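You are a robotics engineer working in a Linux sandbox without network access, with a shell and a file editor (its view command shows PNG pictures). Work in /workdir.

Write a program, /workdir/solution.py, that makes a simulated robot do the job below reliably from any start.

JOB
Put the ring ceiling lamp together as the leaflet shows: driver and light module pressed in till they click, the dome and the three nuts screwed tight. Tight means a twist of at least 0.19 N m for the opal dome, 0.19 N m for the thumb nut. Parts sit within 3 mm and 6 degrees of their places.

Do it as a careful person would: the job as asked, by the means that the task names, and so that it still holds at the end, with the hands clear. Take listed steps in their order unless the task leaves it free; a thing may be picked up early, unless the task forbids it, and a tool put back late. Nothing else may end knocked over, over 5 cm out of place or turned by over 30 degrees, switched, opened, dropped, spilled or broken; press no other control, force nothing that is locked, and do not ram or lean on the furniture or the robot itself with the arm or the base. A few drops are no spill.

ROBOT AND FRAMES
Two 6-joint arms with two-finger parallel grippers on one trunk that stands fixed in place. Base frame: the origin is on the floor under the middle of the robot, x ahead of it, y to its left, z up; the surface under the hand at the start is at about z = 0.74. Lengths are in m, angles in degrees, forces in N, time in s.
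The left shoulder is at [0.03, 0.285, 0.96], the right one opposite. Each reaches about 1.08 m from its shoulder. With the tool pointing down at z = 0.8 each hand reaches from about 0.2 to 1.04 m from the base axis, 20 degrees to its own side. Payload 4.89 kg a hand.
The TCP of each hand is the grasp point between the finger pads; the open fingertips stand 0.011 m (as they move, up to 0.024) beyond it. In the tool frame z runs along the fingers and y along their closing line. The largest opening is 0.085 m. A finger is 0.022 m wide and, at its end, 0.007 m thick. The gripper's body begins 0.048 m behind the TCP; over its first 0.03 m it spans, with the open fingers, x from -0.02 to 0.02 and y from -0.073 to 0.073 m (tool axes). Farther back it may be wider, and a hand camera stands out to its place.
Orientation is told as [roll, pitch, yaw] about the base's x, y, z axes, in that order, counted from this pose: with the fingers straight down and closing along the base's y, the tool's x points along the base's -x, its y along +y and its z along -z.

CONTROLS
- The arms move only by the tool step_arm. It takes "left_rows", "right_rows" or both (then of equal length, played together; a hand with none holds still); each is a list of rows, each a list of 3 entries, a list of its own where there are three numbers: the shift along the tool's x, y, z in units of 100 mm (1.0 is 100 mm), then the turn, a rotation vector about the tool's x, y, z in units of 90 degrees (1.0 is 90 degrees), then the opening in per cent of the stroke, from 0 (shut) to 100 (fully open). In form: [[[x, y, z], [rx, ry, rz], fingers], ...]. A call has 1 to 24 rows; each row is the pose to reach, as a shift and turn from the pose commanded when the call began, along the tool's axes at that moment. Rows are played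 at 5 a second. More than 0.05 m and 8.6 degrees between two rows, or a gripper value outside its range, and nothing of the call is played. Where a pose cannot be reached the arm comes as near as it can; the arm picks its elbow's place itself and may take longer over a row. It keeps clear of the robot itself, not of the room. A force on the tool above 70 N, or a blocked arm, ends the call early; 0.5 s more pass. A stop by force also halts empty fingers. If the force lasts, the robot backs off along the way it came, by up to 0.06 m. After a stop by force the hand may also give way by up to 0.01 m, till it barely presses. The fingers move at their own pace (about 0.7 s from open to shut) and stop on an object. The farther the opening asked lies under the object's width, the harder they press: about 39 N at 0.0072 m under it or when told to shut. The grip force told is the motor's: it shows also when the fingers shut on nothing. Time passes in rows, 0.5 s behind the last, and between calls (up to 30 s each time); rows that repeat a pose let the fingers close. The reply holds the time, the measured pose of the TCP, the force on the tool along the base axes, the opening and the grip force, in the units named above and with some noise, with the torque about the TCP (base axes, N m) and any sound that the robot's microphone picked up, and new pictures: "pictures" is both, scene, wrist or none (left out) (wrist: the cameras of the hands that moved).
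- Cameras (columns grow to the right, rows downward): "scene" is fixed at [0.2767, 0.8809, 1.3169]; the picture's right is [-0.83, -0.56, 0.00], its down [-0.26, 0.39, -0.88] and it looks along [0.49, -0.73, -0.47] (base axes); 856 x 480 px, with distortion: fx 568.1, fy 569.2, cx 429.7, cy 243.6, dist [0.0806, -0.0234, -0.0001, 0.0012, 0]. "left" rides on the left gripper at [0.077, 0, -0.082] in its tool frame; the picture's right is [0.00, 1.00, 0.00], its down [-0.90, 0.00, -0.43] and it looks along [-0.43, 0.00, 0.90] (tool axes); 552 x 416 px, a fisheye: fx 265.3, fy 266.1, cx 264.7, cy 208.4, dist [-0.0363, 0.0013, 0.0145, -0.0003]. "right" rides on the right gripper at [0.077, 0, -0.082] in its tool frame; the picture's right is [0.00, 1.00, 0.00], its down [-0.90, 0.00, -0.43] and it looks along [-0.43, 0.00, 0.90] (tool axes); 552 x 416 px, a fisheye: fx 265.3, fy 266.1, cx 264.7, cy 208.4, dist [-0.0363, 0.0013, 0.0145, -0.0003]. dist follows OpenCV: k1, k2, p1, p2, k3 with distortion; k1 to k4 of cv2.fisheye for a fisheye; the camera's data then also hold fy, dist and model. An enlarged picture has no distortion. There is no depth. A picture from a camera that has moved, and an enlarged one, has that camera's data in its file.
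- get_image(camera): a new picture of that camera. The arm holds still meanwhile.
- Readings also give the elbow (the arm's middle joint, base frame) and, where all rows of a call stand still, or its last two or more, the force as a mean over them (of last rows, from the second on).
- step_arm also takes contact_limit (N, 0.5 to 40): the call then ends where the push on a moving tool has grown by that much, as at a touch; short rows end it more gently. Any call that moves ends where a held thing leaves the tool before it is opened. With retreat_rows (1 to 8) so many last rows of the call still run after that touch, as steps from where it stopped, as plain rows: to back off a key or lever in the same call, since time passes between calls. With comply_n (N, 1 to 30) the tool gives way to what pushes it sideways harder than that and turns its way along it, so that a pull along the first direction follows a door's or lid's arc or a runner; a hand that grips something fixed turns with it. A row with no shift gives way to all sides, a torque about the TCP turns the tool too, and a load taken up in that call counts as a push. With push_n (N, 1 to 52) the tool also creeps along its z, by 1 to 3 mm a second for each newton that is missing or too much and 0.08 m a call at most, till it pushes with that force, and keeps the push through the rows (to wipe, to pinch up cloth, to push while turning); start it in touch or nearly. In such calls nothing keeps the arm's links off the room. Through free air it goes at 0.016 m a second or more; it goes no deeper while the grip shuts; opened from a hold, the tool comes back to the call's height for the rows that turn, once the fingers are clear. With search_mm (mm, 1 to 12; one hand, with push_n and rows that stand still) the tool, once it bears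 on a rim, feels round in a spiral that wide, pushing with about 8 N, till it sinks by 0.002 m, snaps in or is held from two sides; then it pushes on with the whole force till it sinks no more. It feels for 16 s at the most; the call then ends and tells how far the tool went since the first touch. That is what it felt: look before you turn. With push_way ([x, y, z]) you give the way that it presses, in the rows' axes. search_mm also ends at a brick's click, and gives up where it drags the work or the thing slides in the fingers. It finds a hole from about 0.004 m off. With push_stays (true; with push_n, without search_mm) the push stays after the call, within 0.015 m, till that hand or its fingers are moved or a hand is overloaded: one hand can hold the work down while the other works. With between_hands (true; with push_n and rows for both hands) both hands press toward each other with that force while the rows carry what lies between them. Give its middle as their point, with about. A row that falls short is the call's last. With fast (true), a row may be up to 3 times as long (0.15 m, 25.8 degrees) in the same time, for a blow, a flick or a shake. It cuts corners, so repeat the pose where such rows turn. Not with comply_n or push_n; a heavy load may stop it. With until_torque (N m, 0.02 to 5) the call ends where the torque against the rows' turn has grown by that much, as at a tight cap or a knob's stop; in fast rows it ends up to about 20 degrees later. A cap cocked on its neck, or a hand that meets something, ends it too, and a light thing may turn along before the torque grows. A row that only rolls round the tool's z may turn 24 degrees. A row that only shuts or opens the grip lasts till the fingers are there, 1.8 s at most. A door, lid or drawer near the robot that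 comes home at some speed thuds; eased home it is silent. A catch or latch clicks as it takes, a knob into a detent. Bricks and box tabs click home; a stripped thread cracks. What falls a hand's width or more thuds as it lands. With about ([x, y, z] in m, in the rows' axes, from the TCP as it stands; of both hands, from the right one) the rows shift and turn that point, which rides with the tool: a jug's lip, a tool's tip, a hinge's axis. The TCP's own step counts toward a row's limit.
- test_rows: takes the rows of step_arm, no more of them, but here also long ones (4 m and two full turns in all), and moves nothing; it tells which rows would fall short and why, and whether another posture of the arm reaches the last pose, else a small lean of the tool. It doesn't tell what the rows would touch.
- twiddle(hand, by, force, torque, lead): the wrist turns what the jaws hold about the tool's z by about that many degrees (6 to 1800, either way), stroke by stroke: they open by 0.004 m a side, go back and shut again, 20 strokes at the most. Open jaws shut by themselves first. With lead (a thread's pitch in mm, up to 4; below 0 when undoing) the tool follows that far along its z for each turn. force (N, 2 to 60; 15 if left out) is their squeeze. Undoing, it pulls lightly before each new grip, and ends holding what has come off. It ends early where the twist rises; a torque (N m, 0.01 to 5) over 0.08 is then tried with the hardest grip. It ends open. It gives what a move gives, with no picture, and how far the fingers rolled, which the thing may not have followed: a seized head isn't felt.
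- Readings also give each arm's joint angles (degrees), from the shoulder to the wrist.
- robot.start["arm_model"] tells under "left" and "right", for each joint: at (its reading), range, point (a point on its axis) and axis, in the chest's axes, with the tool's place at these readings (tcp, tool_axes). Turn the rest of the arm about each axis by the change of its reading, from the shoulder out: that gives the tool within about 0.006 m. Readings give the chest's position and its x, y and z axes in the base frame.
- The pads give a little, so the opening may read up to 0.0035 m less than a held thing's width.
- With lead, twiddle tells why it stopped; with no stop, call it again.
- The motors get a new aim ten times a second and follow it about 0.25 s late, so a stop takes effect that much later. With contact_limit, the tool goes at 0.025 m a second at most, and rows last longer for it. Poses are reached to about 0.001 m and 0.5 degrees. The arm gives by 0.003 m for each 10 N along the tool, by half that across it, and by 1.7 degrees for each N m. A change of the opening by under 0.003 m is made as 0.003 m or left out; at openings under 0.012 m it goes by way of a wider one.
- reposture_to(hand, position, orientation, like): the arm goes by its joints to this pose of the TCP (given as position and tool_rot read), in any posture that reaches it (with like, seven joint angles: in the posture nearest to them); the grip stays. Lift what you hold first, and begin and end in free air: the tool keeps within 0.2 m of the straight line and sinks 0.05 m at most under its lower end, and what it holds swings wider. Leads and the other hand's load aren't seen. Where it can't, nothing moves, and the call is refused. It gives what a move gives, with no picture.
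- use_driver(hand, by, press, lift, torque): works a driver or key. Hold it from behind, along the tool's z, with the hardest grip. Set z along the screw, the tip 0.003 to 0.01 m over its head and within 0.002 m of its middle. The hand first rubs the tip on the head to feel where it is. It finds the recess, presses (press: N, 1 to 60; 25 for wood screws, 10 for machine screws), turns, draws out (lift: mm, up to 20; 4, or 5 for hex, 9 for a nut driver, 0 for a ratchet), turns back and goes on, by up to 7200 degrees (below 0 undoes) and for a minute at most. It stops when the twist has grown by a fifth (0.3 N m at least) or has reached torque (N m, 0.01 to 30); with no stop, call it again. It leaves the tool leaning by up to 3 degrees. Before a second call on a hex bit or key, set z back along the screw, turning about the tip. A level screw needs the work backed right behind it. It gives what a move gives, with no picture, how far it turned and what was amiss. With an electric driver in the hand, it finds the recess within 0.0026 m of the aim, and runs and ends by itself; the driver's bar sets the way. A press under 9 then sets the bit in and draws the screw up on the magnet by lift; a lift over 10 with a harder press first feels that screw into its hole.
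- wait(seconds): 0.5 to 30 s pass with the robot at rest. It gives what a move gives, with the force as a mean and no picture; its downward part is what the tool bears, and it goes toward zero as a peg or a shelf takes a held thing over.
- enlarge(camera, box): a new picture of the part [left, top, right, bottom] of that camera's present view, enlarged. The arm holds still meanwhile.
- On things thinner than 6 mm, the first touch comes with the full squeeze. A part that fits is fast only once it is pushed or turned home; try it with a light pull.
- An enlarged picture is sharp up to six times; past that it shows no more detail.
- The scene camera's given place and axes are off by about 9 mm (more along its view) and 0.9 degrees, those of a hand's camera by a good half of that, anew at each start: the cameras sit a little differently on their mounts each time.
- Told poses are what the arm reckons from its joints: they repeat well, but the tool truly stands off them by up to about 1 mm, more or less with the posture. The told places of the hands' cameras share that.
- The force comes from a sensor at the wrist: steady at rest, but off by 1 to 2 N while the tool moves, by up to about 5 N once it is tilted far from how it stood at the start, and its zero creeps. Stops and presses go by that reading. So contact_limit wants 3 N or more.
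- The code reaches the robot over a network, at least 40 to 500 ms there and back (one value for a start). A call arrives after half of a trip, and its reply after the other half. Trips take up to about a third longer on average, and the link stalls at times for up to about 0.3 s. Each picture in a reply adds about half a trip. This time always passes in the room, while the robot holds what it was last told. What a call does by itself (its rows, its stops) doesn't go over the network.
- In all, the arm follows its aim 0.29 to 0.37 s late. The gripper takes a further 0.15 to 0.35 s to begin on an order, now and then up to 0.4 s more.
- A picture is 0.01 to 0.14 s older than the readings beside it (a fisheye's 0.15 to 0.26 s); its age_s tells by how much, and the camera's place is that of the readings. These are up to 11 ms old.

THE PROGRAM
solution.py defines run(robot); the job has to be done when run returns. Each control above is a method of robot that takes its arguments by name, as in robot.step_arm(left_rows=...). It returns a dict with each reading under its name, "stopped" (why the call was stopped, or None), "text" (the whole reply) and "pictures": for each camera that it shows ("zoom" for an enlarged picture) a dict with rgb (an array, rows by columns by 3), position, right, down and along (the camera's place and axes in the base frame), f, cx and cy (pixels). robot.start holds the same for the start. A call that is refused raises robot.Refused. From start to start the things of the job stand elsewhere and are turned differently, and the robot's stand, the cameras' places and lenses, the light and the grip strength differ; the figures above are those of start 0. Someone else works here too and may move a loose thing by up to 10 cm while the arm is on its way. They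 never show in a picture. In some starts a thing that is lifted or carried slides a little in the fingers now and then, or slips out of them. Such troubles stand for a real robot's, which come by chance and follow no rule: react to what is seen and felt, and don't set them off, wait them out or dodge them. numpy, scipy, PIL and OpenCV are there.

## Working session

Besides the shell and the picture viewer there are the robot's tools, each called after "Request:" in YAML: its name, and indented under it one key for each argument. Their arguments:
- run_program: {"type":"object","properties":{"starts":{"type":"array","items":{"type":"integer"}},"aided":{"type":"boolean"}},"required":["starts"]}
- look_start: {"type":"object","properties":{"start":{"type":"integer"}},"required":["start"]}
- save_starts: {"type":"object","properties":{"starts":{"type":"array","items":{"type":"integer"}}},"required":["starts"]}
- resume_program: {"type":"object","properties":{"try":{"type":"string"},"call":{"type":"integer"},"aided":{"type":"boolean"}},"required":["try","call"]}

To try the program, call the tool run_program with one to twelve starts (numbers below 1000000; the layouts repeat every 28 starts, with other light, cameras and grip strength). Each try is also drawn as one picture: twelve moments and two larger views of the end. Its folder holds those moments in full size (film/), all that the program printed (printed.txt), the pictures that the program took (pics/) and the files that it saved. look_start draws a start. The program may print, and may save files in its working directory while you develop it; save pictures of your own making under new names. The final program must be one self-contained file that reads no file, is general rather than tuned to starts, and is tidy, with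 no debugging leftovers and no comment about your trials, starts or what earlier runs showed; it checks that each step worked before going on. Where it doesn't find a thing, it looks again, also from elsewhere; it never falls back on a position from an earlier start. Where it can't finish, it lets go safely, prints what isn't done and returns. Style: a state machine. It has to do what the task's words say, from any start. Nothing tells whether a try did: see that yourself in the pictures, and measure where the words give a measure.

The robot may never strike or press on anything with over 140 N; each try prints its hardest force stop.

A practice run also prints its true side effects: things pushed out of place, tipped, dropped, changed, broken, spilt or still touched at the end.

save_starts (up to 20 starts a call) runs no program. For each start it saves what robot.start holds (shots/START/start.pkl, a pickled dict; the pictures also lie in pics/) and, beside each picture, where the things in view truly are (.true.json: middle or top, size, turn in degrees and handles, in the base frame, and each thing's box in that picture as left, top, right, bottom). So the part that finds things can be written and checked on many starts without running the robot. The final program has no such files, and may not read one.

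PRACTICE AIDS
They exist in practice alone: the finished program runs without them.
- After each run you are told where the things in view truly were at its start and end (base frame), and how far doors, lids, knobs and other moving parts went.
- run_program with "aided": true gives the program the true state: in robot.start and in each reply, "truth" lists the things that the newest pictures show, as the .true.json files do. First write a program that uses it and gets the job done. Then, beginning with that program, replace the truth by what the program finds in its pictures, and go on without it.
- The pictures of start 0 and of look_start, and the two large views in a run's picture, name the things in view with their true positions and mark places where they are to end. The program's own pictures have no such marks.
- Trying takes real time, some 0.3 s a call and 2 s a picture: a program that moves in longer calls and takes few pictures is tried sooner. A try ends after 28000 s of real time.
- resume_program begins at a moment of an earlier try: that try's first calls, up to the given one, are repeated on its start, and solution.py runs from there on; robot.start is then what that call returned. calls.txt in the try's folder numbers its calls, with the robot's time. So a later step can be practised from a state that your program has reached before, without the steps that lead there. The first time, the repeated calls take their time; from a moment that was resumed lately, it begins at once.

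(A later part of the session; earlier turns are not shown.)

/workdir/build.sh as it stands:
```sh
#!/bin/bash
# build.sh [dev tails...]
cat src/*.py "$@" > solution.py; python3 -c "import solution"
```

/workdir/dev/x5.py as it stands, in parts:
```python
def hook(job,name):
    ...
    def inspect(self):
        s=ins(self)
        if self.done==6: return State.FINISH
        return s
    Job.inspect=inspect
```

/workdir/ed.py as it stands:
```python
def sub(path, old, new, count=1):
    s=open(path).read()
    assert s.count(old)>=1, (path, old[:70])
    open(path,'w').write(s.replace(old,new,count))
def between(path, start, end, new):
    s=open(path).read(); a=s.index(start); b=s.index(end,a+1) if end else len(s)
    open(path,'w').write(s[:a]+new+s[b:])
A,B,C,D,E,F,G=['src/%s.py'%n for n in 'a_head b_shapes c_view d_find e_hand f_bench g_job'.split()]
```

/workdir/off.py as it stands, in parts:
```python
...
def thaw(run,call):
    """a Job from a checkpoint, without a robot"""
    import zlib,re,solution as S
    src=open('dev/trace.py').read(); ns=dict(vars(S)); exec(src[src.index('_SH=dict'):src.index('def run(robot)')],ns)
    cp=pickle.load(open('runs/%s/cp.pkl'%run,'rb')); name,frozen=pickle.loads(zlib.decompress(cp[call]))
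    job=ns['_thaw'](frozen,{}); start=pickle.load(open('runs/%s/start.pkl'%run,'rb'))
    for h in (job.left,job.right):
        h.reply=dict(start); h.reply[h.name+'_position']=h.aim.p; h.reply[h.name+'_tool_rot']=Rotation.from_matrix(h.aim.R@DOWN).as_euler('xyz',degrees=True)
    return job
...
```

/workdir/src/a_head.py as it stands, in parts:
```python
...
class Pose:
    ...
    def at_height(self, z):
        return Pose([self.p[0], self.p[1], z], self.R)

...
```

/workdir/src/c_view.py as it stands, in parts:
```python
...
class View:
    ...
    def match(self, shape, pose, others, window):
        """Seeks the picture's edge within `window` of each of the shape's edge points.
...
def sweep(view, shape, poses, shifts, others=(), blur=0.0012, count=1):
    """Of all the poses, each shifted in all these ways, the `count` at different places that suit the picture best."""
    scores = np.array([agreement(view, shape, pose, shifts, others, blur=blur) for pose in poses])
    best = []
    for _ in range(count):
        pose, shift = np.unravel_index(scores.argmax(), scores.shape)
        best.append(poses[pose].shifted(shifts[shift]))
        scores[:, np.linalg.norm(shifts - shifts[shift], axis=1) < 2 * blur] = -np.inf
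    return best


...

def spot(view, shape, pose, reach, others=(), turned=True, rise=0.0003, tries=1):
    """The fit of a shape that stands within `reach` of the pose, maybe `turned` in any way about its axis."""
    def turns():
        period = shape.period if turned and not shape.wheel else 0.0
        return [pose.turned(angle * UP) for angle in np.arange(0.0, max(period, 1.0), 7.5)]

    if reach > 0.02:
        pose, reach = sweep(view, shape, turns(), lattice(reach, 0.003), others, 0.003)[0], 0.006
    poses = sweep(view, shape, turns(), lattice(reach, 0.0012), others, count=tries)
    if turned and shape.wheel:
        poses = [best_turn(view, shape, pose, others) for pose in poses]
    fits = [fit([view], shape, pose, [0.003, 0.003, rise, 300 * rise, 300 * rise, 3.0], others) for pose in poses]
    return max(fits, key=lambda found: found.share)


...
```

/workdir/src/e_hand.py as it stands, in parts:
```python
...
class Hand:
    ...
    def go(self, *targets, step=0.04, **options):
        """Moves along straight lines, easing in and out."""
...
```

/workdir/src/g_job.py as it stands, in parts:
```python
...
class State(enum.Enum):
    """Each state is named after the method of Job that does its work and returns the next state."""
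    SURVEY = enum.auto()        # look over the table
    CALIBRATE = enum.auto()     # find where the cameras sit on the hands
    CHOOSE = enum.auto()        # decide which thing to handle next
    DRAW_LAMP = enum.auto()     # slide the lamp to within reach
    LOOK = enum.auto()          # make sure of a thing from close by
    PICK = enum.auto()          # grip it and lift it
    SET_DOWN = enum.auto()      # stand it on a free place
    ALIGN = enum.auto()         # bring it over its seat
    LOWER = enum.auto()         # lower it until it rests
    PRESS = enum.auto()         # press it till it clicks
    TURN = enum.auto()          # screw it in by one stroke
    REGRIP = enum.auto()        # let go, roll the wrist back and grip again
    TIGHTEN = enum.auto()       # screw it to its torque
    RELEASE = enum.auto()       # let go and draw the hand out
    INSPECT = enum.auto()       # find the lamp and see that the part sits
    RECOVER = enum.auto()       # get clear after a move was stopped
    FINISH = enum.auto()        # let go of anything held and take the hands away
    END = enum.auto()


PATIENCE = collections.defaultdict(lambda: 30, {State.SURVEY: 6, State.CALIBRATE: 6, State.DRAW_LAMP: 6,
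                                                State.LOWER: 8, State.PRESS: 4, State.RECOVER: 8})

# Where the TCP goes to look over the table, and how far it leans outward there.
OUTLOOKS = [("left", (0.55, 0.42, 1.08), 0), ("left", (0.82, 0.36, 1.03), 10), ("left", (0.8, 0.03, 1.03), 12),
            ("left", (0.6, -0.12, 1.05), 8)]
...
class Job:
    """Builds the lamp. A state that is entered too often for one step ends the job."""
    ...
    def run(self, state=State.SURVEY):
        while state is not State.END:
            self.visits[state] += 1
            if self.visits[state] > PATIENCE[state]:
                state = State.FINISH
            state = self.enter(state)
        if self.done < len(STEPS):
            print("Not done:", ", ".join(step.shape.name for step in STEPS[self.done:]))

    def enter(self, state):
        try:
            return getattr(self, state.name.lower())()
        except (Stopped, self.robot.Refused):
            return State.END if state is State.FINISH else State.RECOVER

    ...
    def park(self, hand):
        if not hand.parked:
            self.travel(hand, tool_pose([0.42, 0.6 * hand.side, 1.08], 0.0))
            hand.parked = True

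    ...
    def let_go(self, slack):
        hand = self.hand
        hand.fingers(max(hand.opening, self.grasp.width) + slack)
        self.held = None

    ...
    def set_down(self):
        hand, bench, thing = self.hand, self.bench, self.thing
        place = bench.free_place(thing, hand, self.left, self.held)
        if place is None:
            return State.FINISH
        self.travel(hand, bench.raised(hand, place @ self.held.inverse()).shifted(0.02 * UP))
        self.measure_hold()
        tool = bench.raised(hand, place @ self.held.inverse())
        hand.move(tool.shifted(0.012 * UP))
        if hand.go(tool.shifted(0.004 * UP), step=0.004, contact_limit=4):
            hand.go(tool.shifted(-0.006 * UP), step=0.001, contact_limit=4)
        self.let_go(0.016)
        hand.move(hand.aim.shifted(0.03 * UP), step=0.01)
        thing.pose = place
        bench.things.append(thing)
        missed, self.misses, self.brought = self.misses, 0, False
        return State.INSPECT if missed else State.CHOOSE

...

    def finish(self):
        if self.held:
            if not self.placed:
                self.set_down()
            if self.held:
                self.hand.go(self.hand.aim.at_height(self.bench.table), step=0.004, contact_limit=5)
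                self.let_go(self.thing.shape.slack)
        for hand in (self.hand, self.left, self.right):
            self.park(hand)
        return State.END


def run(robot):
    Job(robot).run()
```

```bash
cd /workdir; python - <<'E'
from ed import *
sub(C,"    for _ in range(count):\n        pose, shift = np.unravel","    while len(best) < count and np.isfinite(scores.max()):\n        pose, shift = np.unravel")
sub(C,", rise=0.0003, tries=1):",", rise=0.0003):")
sub(C,"count=tries)","count=1 if shape.wheel else 6)")
E
./build.sh dev/common.py; time python t2.py | cut -c1-200
```

```text
start1 672 thumb nut 180 [('nut on its head', np.float64(0.93), 0, 0.092), ('nut', np.float64(0.92), 1, 0.09)] 24 0.8
start1 728 thumb nut 180 [('nut on its head', np.float64(0.96), 0, 0.102), ('nut', np.float64(0.96), 1, 0.1)] 12 0.8
start1 781 thumb nut 180 [('nut on its head', np.float64(0.94), 0, 0.098), ('nut', np.float64(0.94), 1, 0.095)] 25 0.8
start1 832 thumb nut 180 [('nut on its head', np.float64(0.97), 0, 0.096), ('nut', np.float64(0.96), 1, 0.093)] 10 0.8
start1 885 thumb nut 180 [('nut on its head', np.float64(0.94), 0, 0.099), ('nut', np.float64(0.92), 1, 0.097)] 9 0.8
start2 908 thumb nut 84 [('nut on its side', np.float64(0.95), 0, nan), ('sleeve', np.float64(0.52), 0, nan)] 50 0.9
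start2 912 thumb nut 84 [('nut on its side', np.float64(0.74), 0, 0.007), ('sleeve', np.float64(0.48), 0, nan)] 51 1.0
start2 947 thumb nut 84 [('nut on its side', np.float64(0.94), 0, nan), ('sleeve', np.float64(0.51), 0, nan)] 50 1.0
start2 951 thumb nut 84 [('nut on its side', np.float64(0.75), 0, 0.007), ('sleeve', np.float64(0.46), 0, nan)] 50 0.9
start2 988 thumb nut 84 [('nut on its side', np.float64(0.95), 0, nan), ('sleeve', np.float64(0.49), 0, nan)] 50 0.9
start2 992 thumb nut 84 [('nut on its side', np.float64(0.78), 0, 0.007), ('nut', np.float64(0.46), 0, 0.033)] 50 0.9
start2 1026 thumb nut 84 [('nut on its side', np.float64(0.94), 0, nan), ('sleeve', np.float64(0.55), 0, nan)] 50 0.9
start2 1030 thumb nut 84 [('nut on its side', np.float64(0.82), 0, 0.007), ('nut', np.float64(0.47), 0, 0.033)] 50 0.9
start4 765 thumb nut 0 [('nut', np.float64(0.65), 0, 0.008), ('sleeve on its side', np.float64(0.48), 0, nan)] 10 0.9
start6 552 thumb nut 0 [('nut', np.float64(0.93), 0, 0.027), ('nut on its head', np.float64(0.99), 1, 0.026)] 2 0.7
start10 719 thumb nut 84 [('nut on its side', np.float64(0.95), 0, nan), ('sleeve', np.float64(0.55), 0, nan)] 45 0.8
start10 723 thumb nut 84 [('nut on its side', np.float64(0.79), 0, 0.008), ('nut', np.float64(0.57), 0, 0.041)] 45 0.7
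start10 730 thumb nut 84 [('nut on its side', np.float64(0.79), 0, 0.009), ('nut', np.float64(0.57), 0, 0.042)] 45 0.9
start10 764 thumb nut 84 [('nut on its side', np.float64(0.96), 0, nan), ('sleeve', np.float64(0.59), 0, nan)] 45 0.9
start10 768 thumb nut 84 [('nut on its side', np.float64(0.76), 0, 0.009), ('nut', np.float64(0.58), 0, 0.04)] 46 0.9
start10 775 thumb nut 84 [('nut on its side', np.float64(0.76), 0, 0.009), ('nut', np.float64(0.57), 0, 0.04)] 45 0.9
start10 782 thumb nut 84 [('nut on its side', np.float64(0.79), 0, 0.008), ('nut', np.float64(0.56), 0, 0.042)] 45 0.9
start10 789 thumb nut 84 [('nut on its side', np.float64(0.8), 0, 0.009), ('nut', np.float64(0.58), 0, 0.042)] 45 0.9
start10 796 thumb nut 84 [('nut on its side', np.float64(0.76), 0, 0.009), ('nut', np.float64(0.6), 0, 0.041)] 45 0.9
start10 803 thumb nut 84 [('nut on its side', np.float64(0.76), 0, 0.009), ('nut', np.float64(0.57), 0, 0.04)] 45 0.9
start10 810 thumb nut 84 [('nut on its side', np.float64(0.75), 0, 0.009), ('nut', np.float64(0.57), 0, 0.04)] 45 0.8
start10 844 thumb nut 84 [('nut on its side', np.float64(0.95), 0, nan), ('sleeve', np.float64(0.6), 0, nan)] 45 0.9
start10 848 thumb nut 84 [('nut on its side', np.float64(0.78), 0, 0.009), ('nut', np.float64(0.6), 0, 0.041)] 45 0.8
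start10 883 thumb nut 84 [('nut on its side', np.float64(0.96), 0, nan), ('sleeve', np.float64(0.54), 0, nan)] 46 0.8
start10 887 thumb nut 84 [('nut on its side', np.float64(0.78), 0, 0.008), ('nut', np.float64(0.61), 0, 0.042)] 45 0.8
start10 894 thumb nut 84 [('nut on its side', np.float64(0.74), 0, 0.009), ('nut', np.float64(0.54), 0, 0.042)] 45 0.8
start10 928 thumb nut 84 [('nut on its side', np.float64(0.91), 0, nan), ('sleeve', np.float64(0.59), 0, nan)] 45 0.8
start10 932 thumb nut 84 [('nut on its side', np.float64(0.8), 0, 0.01), ('nut', np.float64(0.56), 0, 0.04)] 45 0.8
start10 939 thumb nut 84 [('nut on its side', np.float64(0.82), 0, 0.009), ('nut', np.float64(0.58), 0, 0.042)] 45 0.8
start10 946 thumb nut 84 [('nut on its side', np.float64(0.82), 0, 0.01), ('nut', np.float64(0.57), 0, 0.041)] 45 0.8
start10 953 thumb nut 84 [('nut on its side', np.float64(0.8), 0, 0.009), ('nut', np.float64(0.56), 0, 0.042)] 45 0.8
lamp driver 13 [0.83  0.67  0.112] [1.    0.8   0.145]
light module 12 [0.93  0.34  0.169] [0.98  0.53  0.224]
opal dome 25 [0.96 0.31  nan] [1.   0.62  nan]
none 8 0.52 0.7
spacer sleeve 37 [0.95 0.32  nan] [1.   0.47  nan]
thumb nut 50 [0.88  0.38  0.005] [1.    0.7   0.027]
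time 2.7
real	2m10.908s
user	3m34.557s
sys	0m0.255s
```

```bash
cd /workdir; python - <<'E'
import glob,re,collections
mx=collections.Counter()
for f in glob.glob('runs/02[56]_*/log.txt'):
    c=collections.Counter(); k=0; last=None
    for l in open(f):
        m=re.match(r'c\d+ t\d+ cpu\d+ (\w+) (.*?)( turned \S+)? w',l)
        if not m: continue
        if last=='INSPECT' and m.group(1)=='CHOOSE': k+=1
        c[k,m.group(1)]+=1; last=m.group(1)
    for (k,s),n in c.items(): mx[s]=max(mx[s],n)
print(mx)
from ed import *
sub(G,"""    FINISH = enum.auto()        # let go of anything held and take the hands away
""","""    GIVE_UP = enum.auto()       # stand a held thing on a free place
    PUT_DOWN = enum.auto()      # failing that, lower it where it is and let go
    FINISH = enum.auto()        # take the hands away
""")
between(G,"PATIENCE = ","\n# Where the TCP goes",'''# How often a state may be entered for one step, and which state follows it when one of its moves fails.
PATIENCE = collections.defaultdict(lambda: 40, {State.SURVEY: 6, State.CALIBRATE: 6, State.DRAW_LAMP: 6,
                                                State.SET_DOWN: 14, State.LOWER: 8, State.PRESS: 4, State.RECOVER: 8})
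ON_FAILURE = collections.defaultdict(lambda: State.RECOVER, {State.GIVE_UP: State.PUT_DOWN,
                                                             State.PUT_DOWN: State.FINISH, State.FINISH: State.END})
''')
sub(G,"""                state = State.FINISH
            state = self.enter(state)""","""                state = State.GIVE_UP
            state = self.enter(state)""")
sub(G,"return State.END if state is State.FINISH else State.RECOVER","return ON_FAILURE[state]")
sub(G,"""        if place is None:
            return State.FINISH""","""        if place is None:
            return State.PUT_DOWN""")
sub(G,"""        else:
            return State.FINISH
        bench.lamp.pose = lamp""","""        else:
            return State.GIVE_UP
        bench.lamp.pose = lamp""")
between(G,"    def finish(self):","\n\ndef run(robot)",'''    def give_up(self):
        if self.held and not self.placed:
            self.set_down()
        return State.PUT_DOWN

    def put_down(self):
        if self.held:
            self.hand.go(self.hand.aim.at_height(self.bench.table), step=0.004, contact_limit=5)
            self.let_go(self.thing.shape.slack)
        return State.FINISH

    def finish(self):
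        for hand in (self.hand, self.left, self.right):
            self.park(hand)
        return State.END
''')
E
grep -n "cp.pkl\|c339\|c343" runs/027_start7/calls.txt | head -3; awk '/X dropped sleeve/{f=1} f' runs/027_start12/log.txt | cut -c1-170 | head -14;  awk '/X dropped sleeve/{f=1} f' runs/027_start13/log.txt | cut -c1-170 | head -14
```

```text
Counter({'CHOOSE': 27, 'LOOK': 27, 'PICK': 27, 'TURN': 8, 'REGRIP': 8, 'ALIGN': 3, 'SET_DOWN': 3, 'SURVEY': 2, 'CALIBRATE': 2, 'LOWER': 2, 'TIGHTEN': 2, 'PRESS': 1, 'RELEASE': 1, 'INSPECT': 1, 'FINISH': 1, 'DRAW_LAMP': 1, 'RECOVER': 1})
X dropped sleeve
c293 t465 cpu40 RECOVER sleeve w0.0
c299 t475 cpu41 INSPECT sleeve w84.7
     f053 pic302 spot lamp (688.8 152.8 740.0 l0.0,-0.0 y-89.7) sh 0.83 n 451
     lamp (688.8 152.8 740.0 l0.0,0.0 y-89.7)
c302 t479 cpu41 CHOOSE sleeve w84.7
c302 t479 cpu41 LOOK sleeve w84.7 [sleeve (495.0 320.3 740.0 l0.0,0.0 y0.0)]
     f054 pic306 identify sleeve (494.7 319.1 740.1 l0.0,0.0 y-0.1) sh 0.97 n 80 next 
c306 t483 cpu42 PICK sleeve w84.7
     grasp ('left', '(494.7 319.1 772.3 l0.0,-0.0 y-0.1)', 0.018, True, 'roll -4 stretch 0.332')
     f055 pic309 spot sleeve (494.8 319.1 740.2 l-0.0,0.0 y0.6) sh 0.96 n 80
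     f056 pic318 spot_held sleeve (494.6 319.0 785.8 l0.2,0.2 y0.6) sh 1.00 n 43 held (-0.0 0.1 31.3 l0.2,0.2 y-1.0)
c318 t498 cpu43 ALIGN sleeve w16.7
     f057 pic321 spot_held sleeve (755.3 153.5 877.7 l-0.3,0.2 y1.1) sh 1.00 n 43 held (-0.1 0.1 31.4 l0.2,0.2 y-1.1)
X dropped sleeve
c387 t677 cpu49 RECOVER sleeve w0.0
c393 t688 cpu49 INSPECT sleeve w85.1
     f067 pic396 spot lamp (759.6 46.2 740.0 l0.0,0.0 y77.4) sh 0.70 n 426
     lamp (759.6 46.3 740.0 l0.0,0.0 y77.4)
c396 t692 cpu49 CHOOSE sleeve w85.1
c396 t692 cpu49 LOOK sleeve w85.1 [sleeve (593.9 -3.5 740.0 l0.0,0.0 y0.0)]
     f068 pic400 identify sleeve (593.6 -4.4 740.1 l0.0,0.0 y-0.0) sh 0.97 n 80 next 
c400 t696 cpu50 PICK sleeve w85.1
     grasp ('left', '(593.6 -4.4 772.2 l0.0,-0.0 y30.0)', 0.018, True, 'roll 58 stretch 0.572')
     f069 pic403 spot sleeve (593.3 -4.8 740.1 l0.0,0.0 y0.6) sh 0.99 n 80
     f070 pic412 spot_held sleeve (593.2 -4.7 785.3 l-0.1,0.3 y0.5) sh 1.00 n 38 held (-0.5 0.1 32.1 l-0.1,0.2 y29.5)
c412 t715 cpu51 ALIGN sleeve w16.6
     f071 pic415 spot_held sleeve (694.9 60.3 878.5 l0.2,-0.1 y-42.5) sh 1.00 n 38 held (-0.5 0.1 32.2 l-0.0,0.2 y29.5)
```

```bash
cd /workdir; cat > dev/x6.py <<'E'

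def hook(job,name):
    ins=Job.inspect; stop=int(open('/workdir/stop.txt').read())
    def inspect(self):
        s=ins(self)
        return State.FINISH if self.done>=stop else s
    Job.inspect=inspect
E
echo 3 > stop.txt; ./build.sh dev/trace.py dev/x6.py; rm -f log.txt; echo "027_start7 334" > resume.txt
```

```text
(no output)
```

Request:
resume_program:
  try: "027_start7"
  call: 334
  aided: true

```text
start 7: the program ran to its end; ended at 694 s after 68 calls; force stops 0; side effects: none; picture: runs/028_start7/film.png
truly, at the start (base frame, m): lamp canopy middle [0.766, 0.113, 0.796], turned -87.0 degrees; cover plate middle [0.892, 0.475, 0.748], turned 23.0 degrees; small light ring middle [0.656, 0.388, 0.754], turned -95.0 degrees; large light ring middle [0.734, -0.302, 0.754], turned 98.0 degrees; spacer sleeve middle [0.581, 0.209, 0.753], turned 44.0 degrees; spacer sleeve middle [0.573, 0.16, 0.753], turned 17.0 degrees; spacer sleeve middle [0.825, -0.014, 0.753], turned -69.0 degrees; lamp driver middle [0.657, -0.068, 0.75], turned 82.0 degrees; light module middle [0.896, -0.047, 0.752], turned -88.0 degrees; opal dome middle [0.941, 0.031, 0.76], turned -114.0 degrees; thumb nut middle [0.952, -0.049, 0.749], turned 139.0 degrees; thumb nut middle [0.931, -0.153, 0.749], turned 93.0 degrees; thumb nut middle [0.536, 0.064, 0.749], turned 167.0 degrees
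truly, at the end (base frame, m): lamp canopy middle [0.766, 0.113, 0.796], turned -87.0 degrees; cover plate middle [0.767, 0.113, 0.776], turned 33.0 degrees; small light ring middle [0.656, 0.388, 0.754], turned -95.0 degrees; large light ring middle [0.734, -0.302, 0.754], turned 98.0 degrees; spacer sleeve middle [0.581, 0.209, 0.753], turned 44.0 degrees; spacer sleeve middle [0.573, 0.16, 0.753], turned 17.0 degrees; spacer sleeve middle [0.825, -0.014, 0.753], turned -69.0 degrees; light module middle [0.766, 0.112, 0.783], turned 108.0 degrees; opal dome middle [0.941, 0.031, 0.76], turned -114.0 degrees; thumb nut middle [0.952, -0.049, 0.749], turned 139.0 degrees; thumb nut middle [0.931, -0.153, 0.749], turned 93.0 degrees; thumb nut middle [0.536, 0.064, 0.749], turned 167.0 degrees
Not done: dome, small ring, sleeve, sleeve, sleeve, large ring, nut, nut, nut
done 3 t694 cpu7 look2 pick2 set_do1 lower1 press1
```

```bash
cd /workdir; head -12 runs/028_start7/log.txt | cut -c1-170; echo 12 > stop.txt; rm -f log.txt; echo "027_start12 302" > resume.txt
```

```text
c334 t0 cpu0 LOOK light module w56.5 [light module on its side (580.0 -40.0 740.0 l0.0,0.0 y89.9)]
     f001 pic339 identify light module on its side (571.9 -40.2 740.1 l-0.0,-0.0 y90.0) sh 0.75 n 60 next 
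     f002 pic339 spot light module on its side (571.9 -40.2 740.1 l-0.0,0.0 y90.1) sh 0.82 n 60
c339 t587 cpu3 PICK light module w85.3
     grasp ('left', '(571.9 -56.7 771.4 l52.0,0.0 y-89.9)', 0.04, True, 'roll -33 stretch 0.757')
     f003 pic344 spot light module on its side (572.4 -40.4 739.9 l0.0,0.0 y90.4) sh 0.78 n 60
     f004 pic354 spot_held light module on its side (572.0 -39.2 784.2 l3.5,-0.4 y91.1) sh 0.80 n 35 held (-14.4 0.0 33.5 l-0.5,-48.5 y178.8)
c354 t612 cpu3 SET_DOWN light module w39.2
     f005 pic358 spot_held light module (579.3 -20.5 759.4 l-1.3,-0.5 y121.8) sh 0.83 n 36 held (8.6 -0.3 29.2 l1.6,40.1 y178.8)
     c361 l con4 p[573.0, -10.1, 768.3] F[-2.1, 1.4, 0.5] T[-0.18, -0.2, 0.09] w39.2 g26 row 8: CONTACT 
c363 t629 cpu3 CHOOSE light module w56.5
c363 t629 cpu3 LOOK light module w56.5 [light module (580.0 -20.0 740.0 l0.0,0.0 y121.6)]
```

Request:
resume_program:
  try: "027_start12"
  call: 302
  aided: true

```text
start 12: the program ran to its end; ended at 1239 s after 479 calls; force stops 0; side effects: none; picture: runs/029_start12/film.png
truly, at the start (base frame, m): lamp canopy middle [0.688, 0.152, 0.796], turned -90.0 degrees; cover plate middle [0.887, 0.373, 0.748], turned -91.0 degrees; small light ring middle [0.588, 0.542, 0.754], turned -163.0 degrees; large light ring middle [0.699, -0.232, 0.754], turned -35.0 degrees; spacer sleeve middle [0.495, 0.319, 0.753], turned 72.0 degrees; spacer sleeve middle [0.74, 0.319, 0.753], turned 118.0 degrees; spacer sleeve middle [0.571, 0.085, 0.753], turned 130.0 degrees; lamp driver middle [0.634, 0.313, 0.75], turned 63.0 degrees; light module middle [0.554, 0.239, 0.752], turned -33.0 degrees; opal dome middle [0.853, 0.054, 0.76], turned -5.0 degrees; thumb nut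 middle [0.543, 0.011, 0.749], turned -113.0 degrees; thumb nut middle [0.823, 0.237, 0.749], turned 35.0 degrees; thumb nut middle [0.74, 0.024, 0.749], turned 110.0 degrees
truly, at the end (base frame, m): lamp canopy middle [0.688, 0.152, 0.796], turned -90.0 degrees; cover plate middle [0.688, 0.151, 0.776], turned -90.0 degrees; small light ring middle [0.688, 0.153, 0.786], turned 150.0 degrees; large light ring middle [0.689, 0.152, 0.834], turned 30.0 degrees; spacer sleeve middle [0.755, 0.153, 0.807], turned 69.0 degrees; spacer sleeve middle [0.656, 0.095, 0.807], turned 78.0 degrees; spacer sleeve middle [0.656, 0.209, 0.807], turned 40.0 degrees; opal dome middle [0.688, 0.152, 0.793], turned -89.0 degrees; thumb nut middle [0.655, 0.095, 0.851], turned -50.0 degrees; thumb nut middle [0.655, 0.209, 0.851], turned 148.0 degrees; thumb nut middle [0.754, 0.152, 0.851], turned 101.0 degrees
done 12 t1239 cpu32 look10 pick10 lower7 set_do3
```

```bash
cd /workdir; cat tq.py | head -30; python tq.py 029 | cut -c1-250; grep -A4 TIGHTEN runs/029_start12/log.txt | cut -c1-150 | head -24; cat runs/029_start12/printed.txt; ls runs/029_start12 | grep -v "^f[0-9]"
```

```text
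import sys,glob,re
for r in sorted(glob.glob('runs/%s_*'%sys.argv[1])):
    L=open(r+'/log.txt').read().split('\n'); out=[]; st=''
    for i,l in enumerate(L):
        if re.match(r'c\d+ t',l): st=l
        if ' l pus5 p' in l: out.append('%s %s@%s'%(st.split()[4][0],re.search(r'T\[.*, (.*?)\]',l).group(1),st.split()[6]))
    ev=[l.split()[0]+':'+l.split()[3][:3] for i,l in enumerate(L) if ' RECOVER' in l]
    prev=''
    for l in L:
        m=re.match(r'(c\d+) t\S+ \S+ (\w+)',l)
        if m:
            if (prev,m.group(2)) in(('LOWER','ALIGN'),('TURN','ALIGN'),('ALIGN','SET_DOWN'),('ALIGN','INSPECT'),('PICK','LOOK'),('PICK','CHOOSE'),('INSPECT','PRESS'),('INSPECT','REGRIP'),('TIGHTEN','REGRIP'),('REGRIP','RELEASE'),('CHOOSE','SURVEY')): ev.append('%s:%s>%s'%(m.group(1),prev[:3],m.group(2)[:3]))
            prev=m.group(2)
    snaps=sum('snap' in l for l in L); cr=sum('crack' in l for l in L)
    print(r[9:],' '.join(out),'| snap',snaps,'CRACK'*cr,'|',' '.join(ev[:9]))
start12 n 0.34@2166 n 0.17@2169 n 0.34@2175 | snap 0  | 
c588 t917 cpu24 TIGHTEN nut turned 2166 w24.7
     c589 l pus5,unt0.2 p[754.9, 153.0, 870.4] F[0.0, 0.2, 1.1] T[0.04, 0.02, -0.18] w24.7 g34 row 4: TORQUE 
     c590 l pus5 p[754.7, 152.8, 868.4] F[-0.6, -0.8, 3.1] T[0.14, 0.02, 0.34] w24.7 g34  
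c590 t920 cpu24 RELEASE nut turned 2253 w24.7
c592 t923 cpu24 INSPECT nut turned 2253 w36.1
--
c681 t1070 cpu28 TIGHTEN nut turned 2169 w24.7
     c682 l pus5,unt0.2 p[655.4, 209.7, 871.5] F[0.0, -0.2, 0.5] T[0.04, -0.02, -0.13] w24.7 g34 row 7: TORQUE 
     c683 l pus5 p[655.2, 209.5, 869.7] F[-0.7, -0.3, 3.0] T[0.05, -0.04, 0.17] w24.7 g34  
c683 t1074 cpu28 RELEASE nut turned 2265 w24.7
c686 t1079 cpu28 INSPECT nut turned 2265 w36.1
--
c772 t1222 cpu31 TIGHTEN nut turned 2175 w24.3
     c773 l pus5,unt0.2 p[655.7, 95.1, 871.4] F[-0.2, -0.3, 0.7] T[0.1, -0.01, -0.17] w24.3 g34 row 5: TORQUE 
     c774 l pus5 p[655.8, 95.3, 869.5] F[-0.7, -0.2, 2.8] T[0.15, 0.03, 0.34] w24.7 g34  
c774 t1226 cpu31 RELEASE nut turned 2266 w24.7
c776 t1230 cpu31 INSPECT nut turned 2266 w36.1
done 12 t1239 cpu32 look10 pick10 lower7 set_do3
calls.txt
cp.pkl
film
film.png
log.txt
pics
printed.txt
solution.py
start.pkl
views.pkl
```

```bash
cd /workdir; cat tt.py; ./build.sh dev/common.py; python tt.py 029; ./build.sh dev/trace.py; rm -f log.txt
```

```text
from off import *
import re
for run in sorted(sum((glob.glob('runs/%s_*'%a) for a in sys.argv[1:]),[])):
    vs=pickle.load(open(run+'/views.pkl','rb')); L=open(run+'/log.txt').read().split('\n'); out=[]; g=0
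    for i,l in enumerate(L):
        m=re.match(r'c(\d+) .* TURN (nut|dome) w',l)
        if m: c0=int(m.group(1)); kind=m.group(2); p=[float(x) for x in re.search(r'p\[(.*?)\]',L[i+1]).group(1).split(',')]
        if ' pus5 p' in l:
            g=re.search(r' g(\d+)',l).group(1); c1=int(l.split()[0][1:])
            a=[v for v in vs if v['call']<=c0][-1]; b=[v for v in vs if v['call']>c1][0]
            def get(v,name,near=None):
                ts=[t for t in v['truth'] if t['name']==name]
                return min(ts,key=lambda t:apart(t['centre'],np.array(p)/1000))['yaw'] if ts else np.nan
            name=NAMES[kind]; a2=[v for v in vs if v['call']<=c0 and any(t['name']=='lamp canopy' for t in v['truth'])][-1]
            d=(get(a,name)-get(a2,'lamp canopy'))-(get(b,name)-get(b,'lamp canopy'))
            out.append('%s%+.0f'%(kind[0],wrap(d-(540 if kind=='dome' else 0))))
    print(run[5:],'grip',g,*out)
029_start12 grip 34 n+35 n+33 n+35
```

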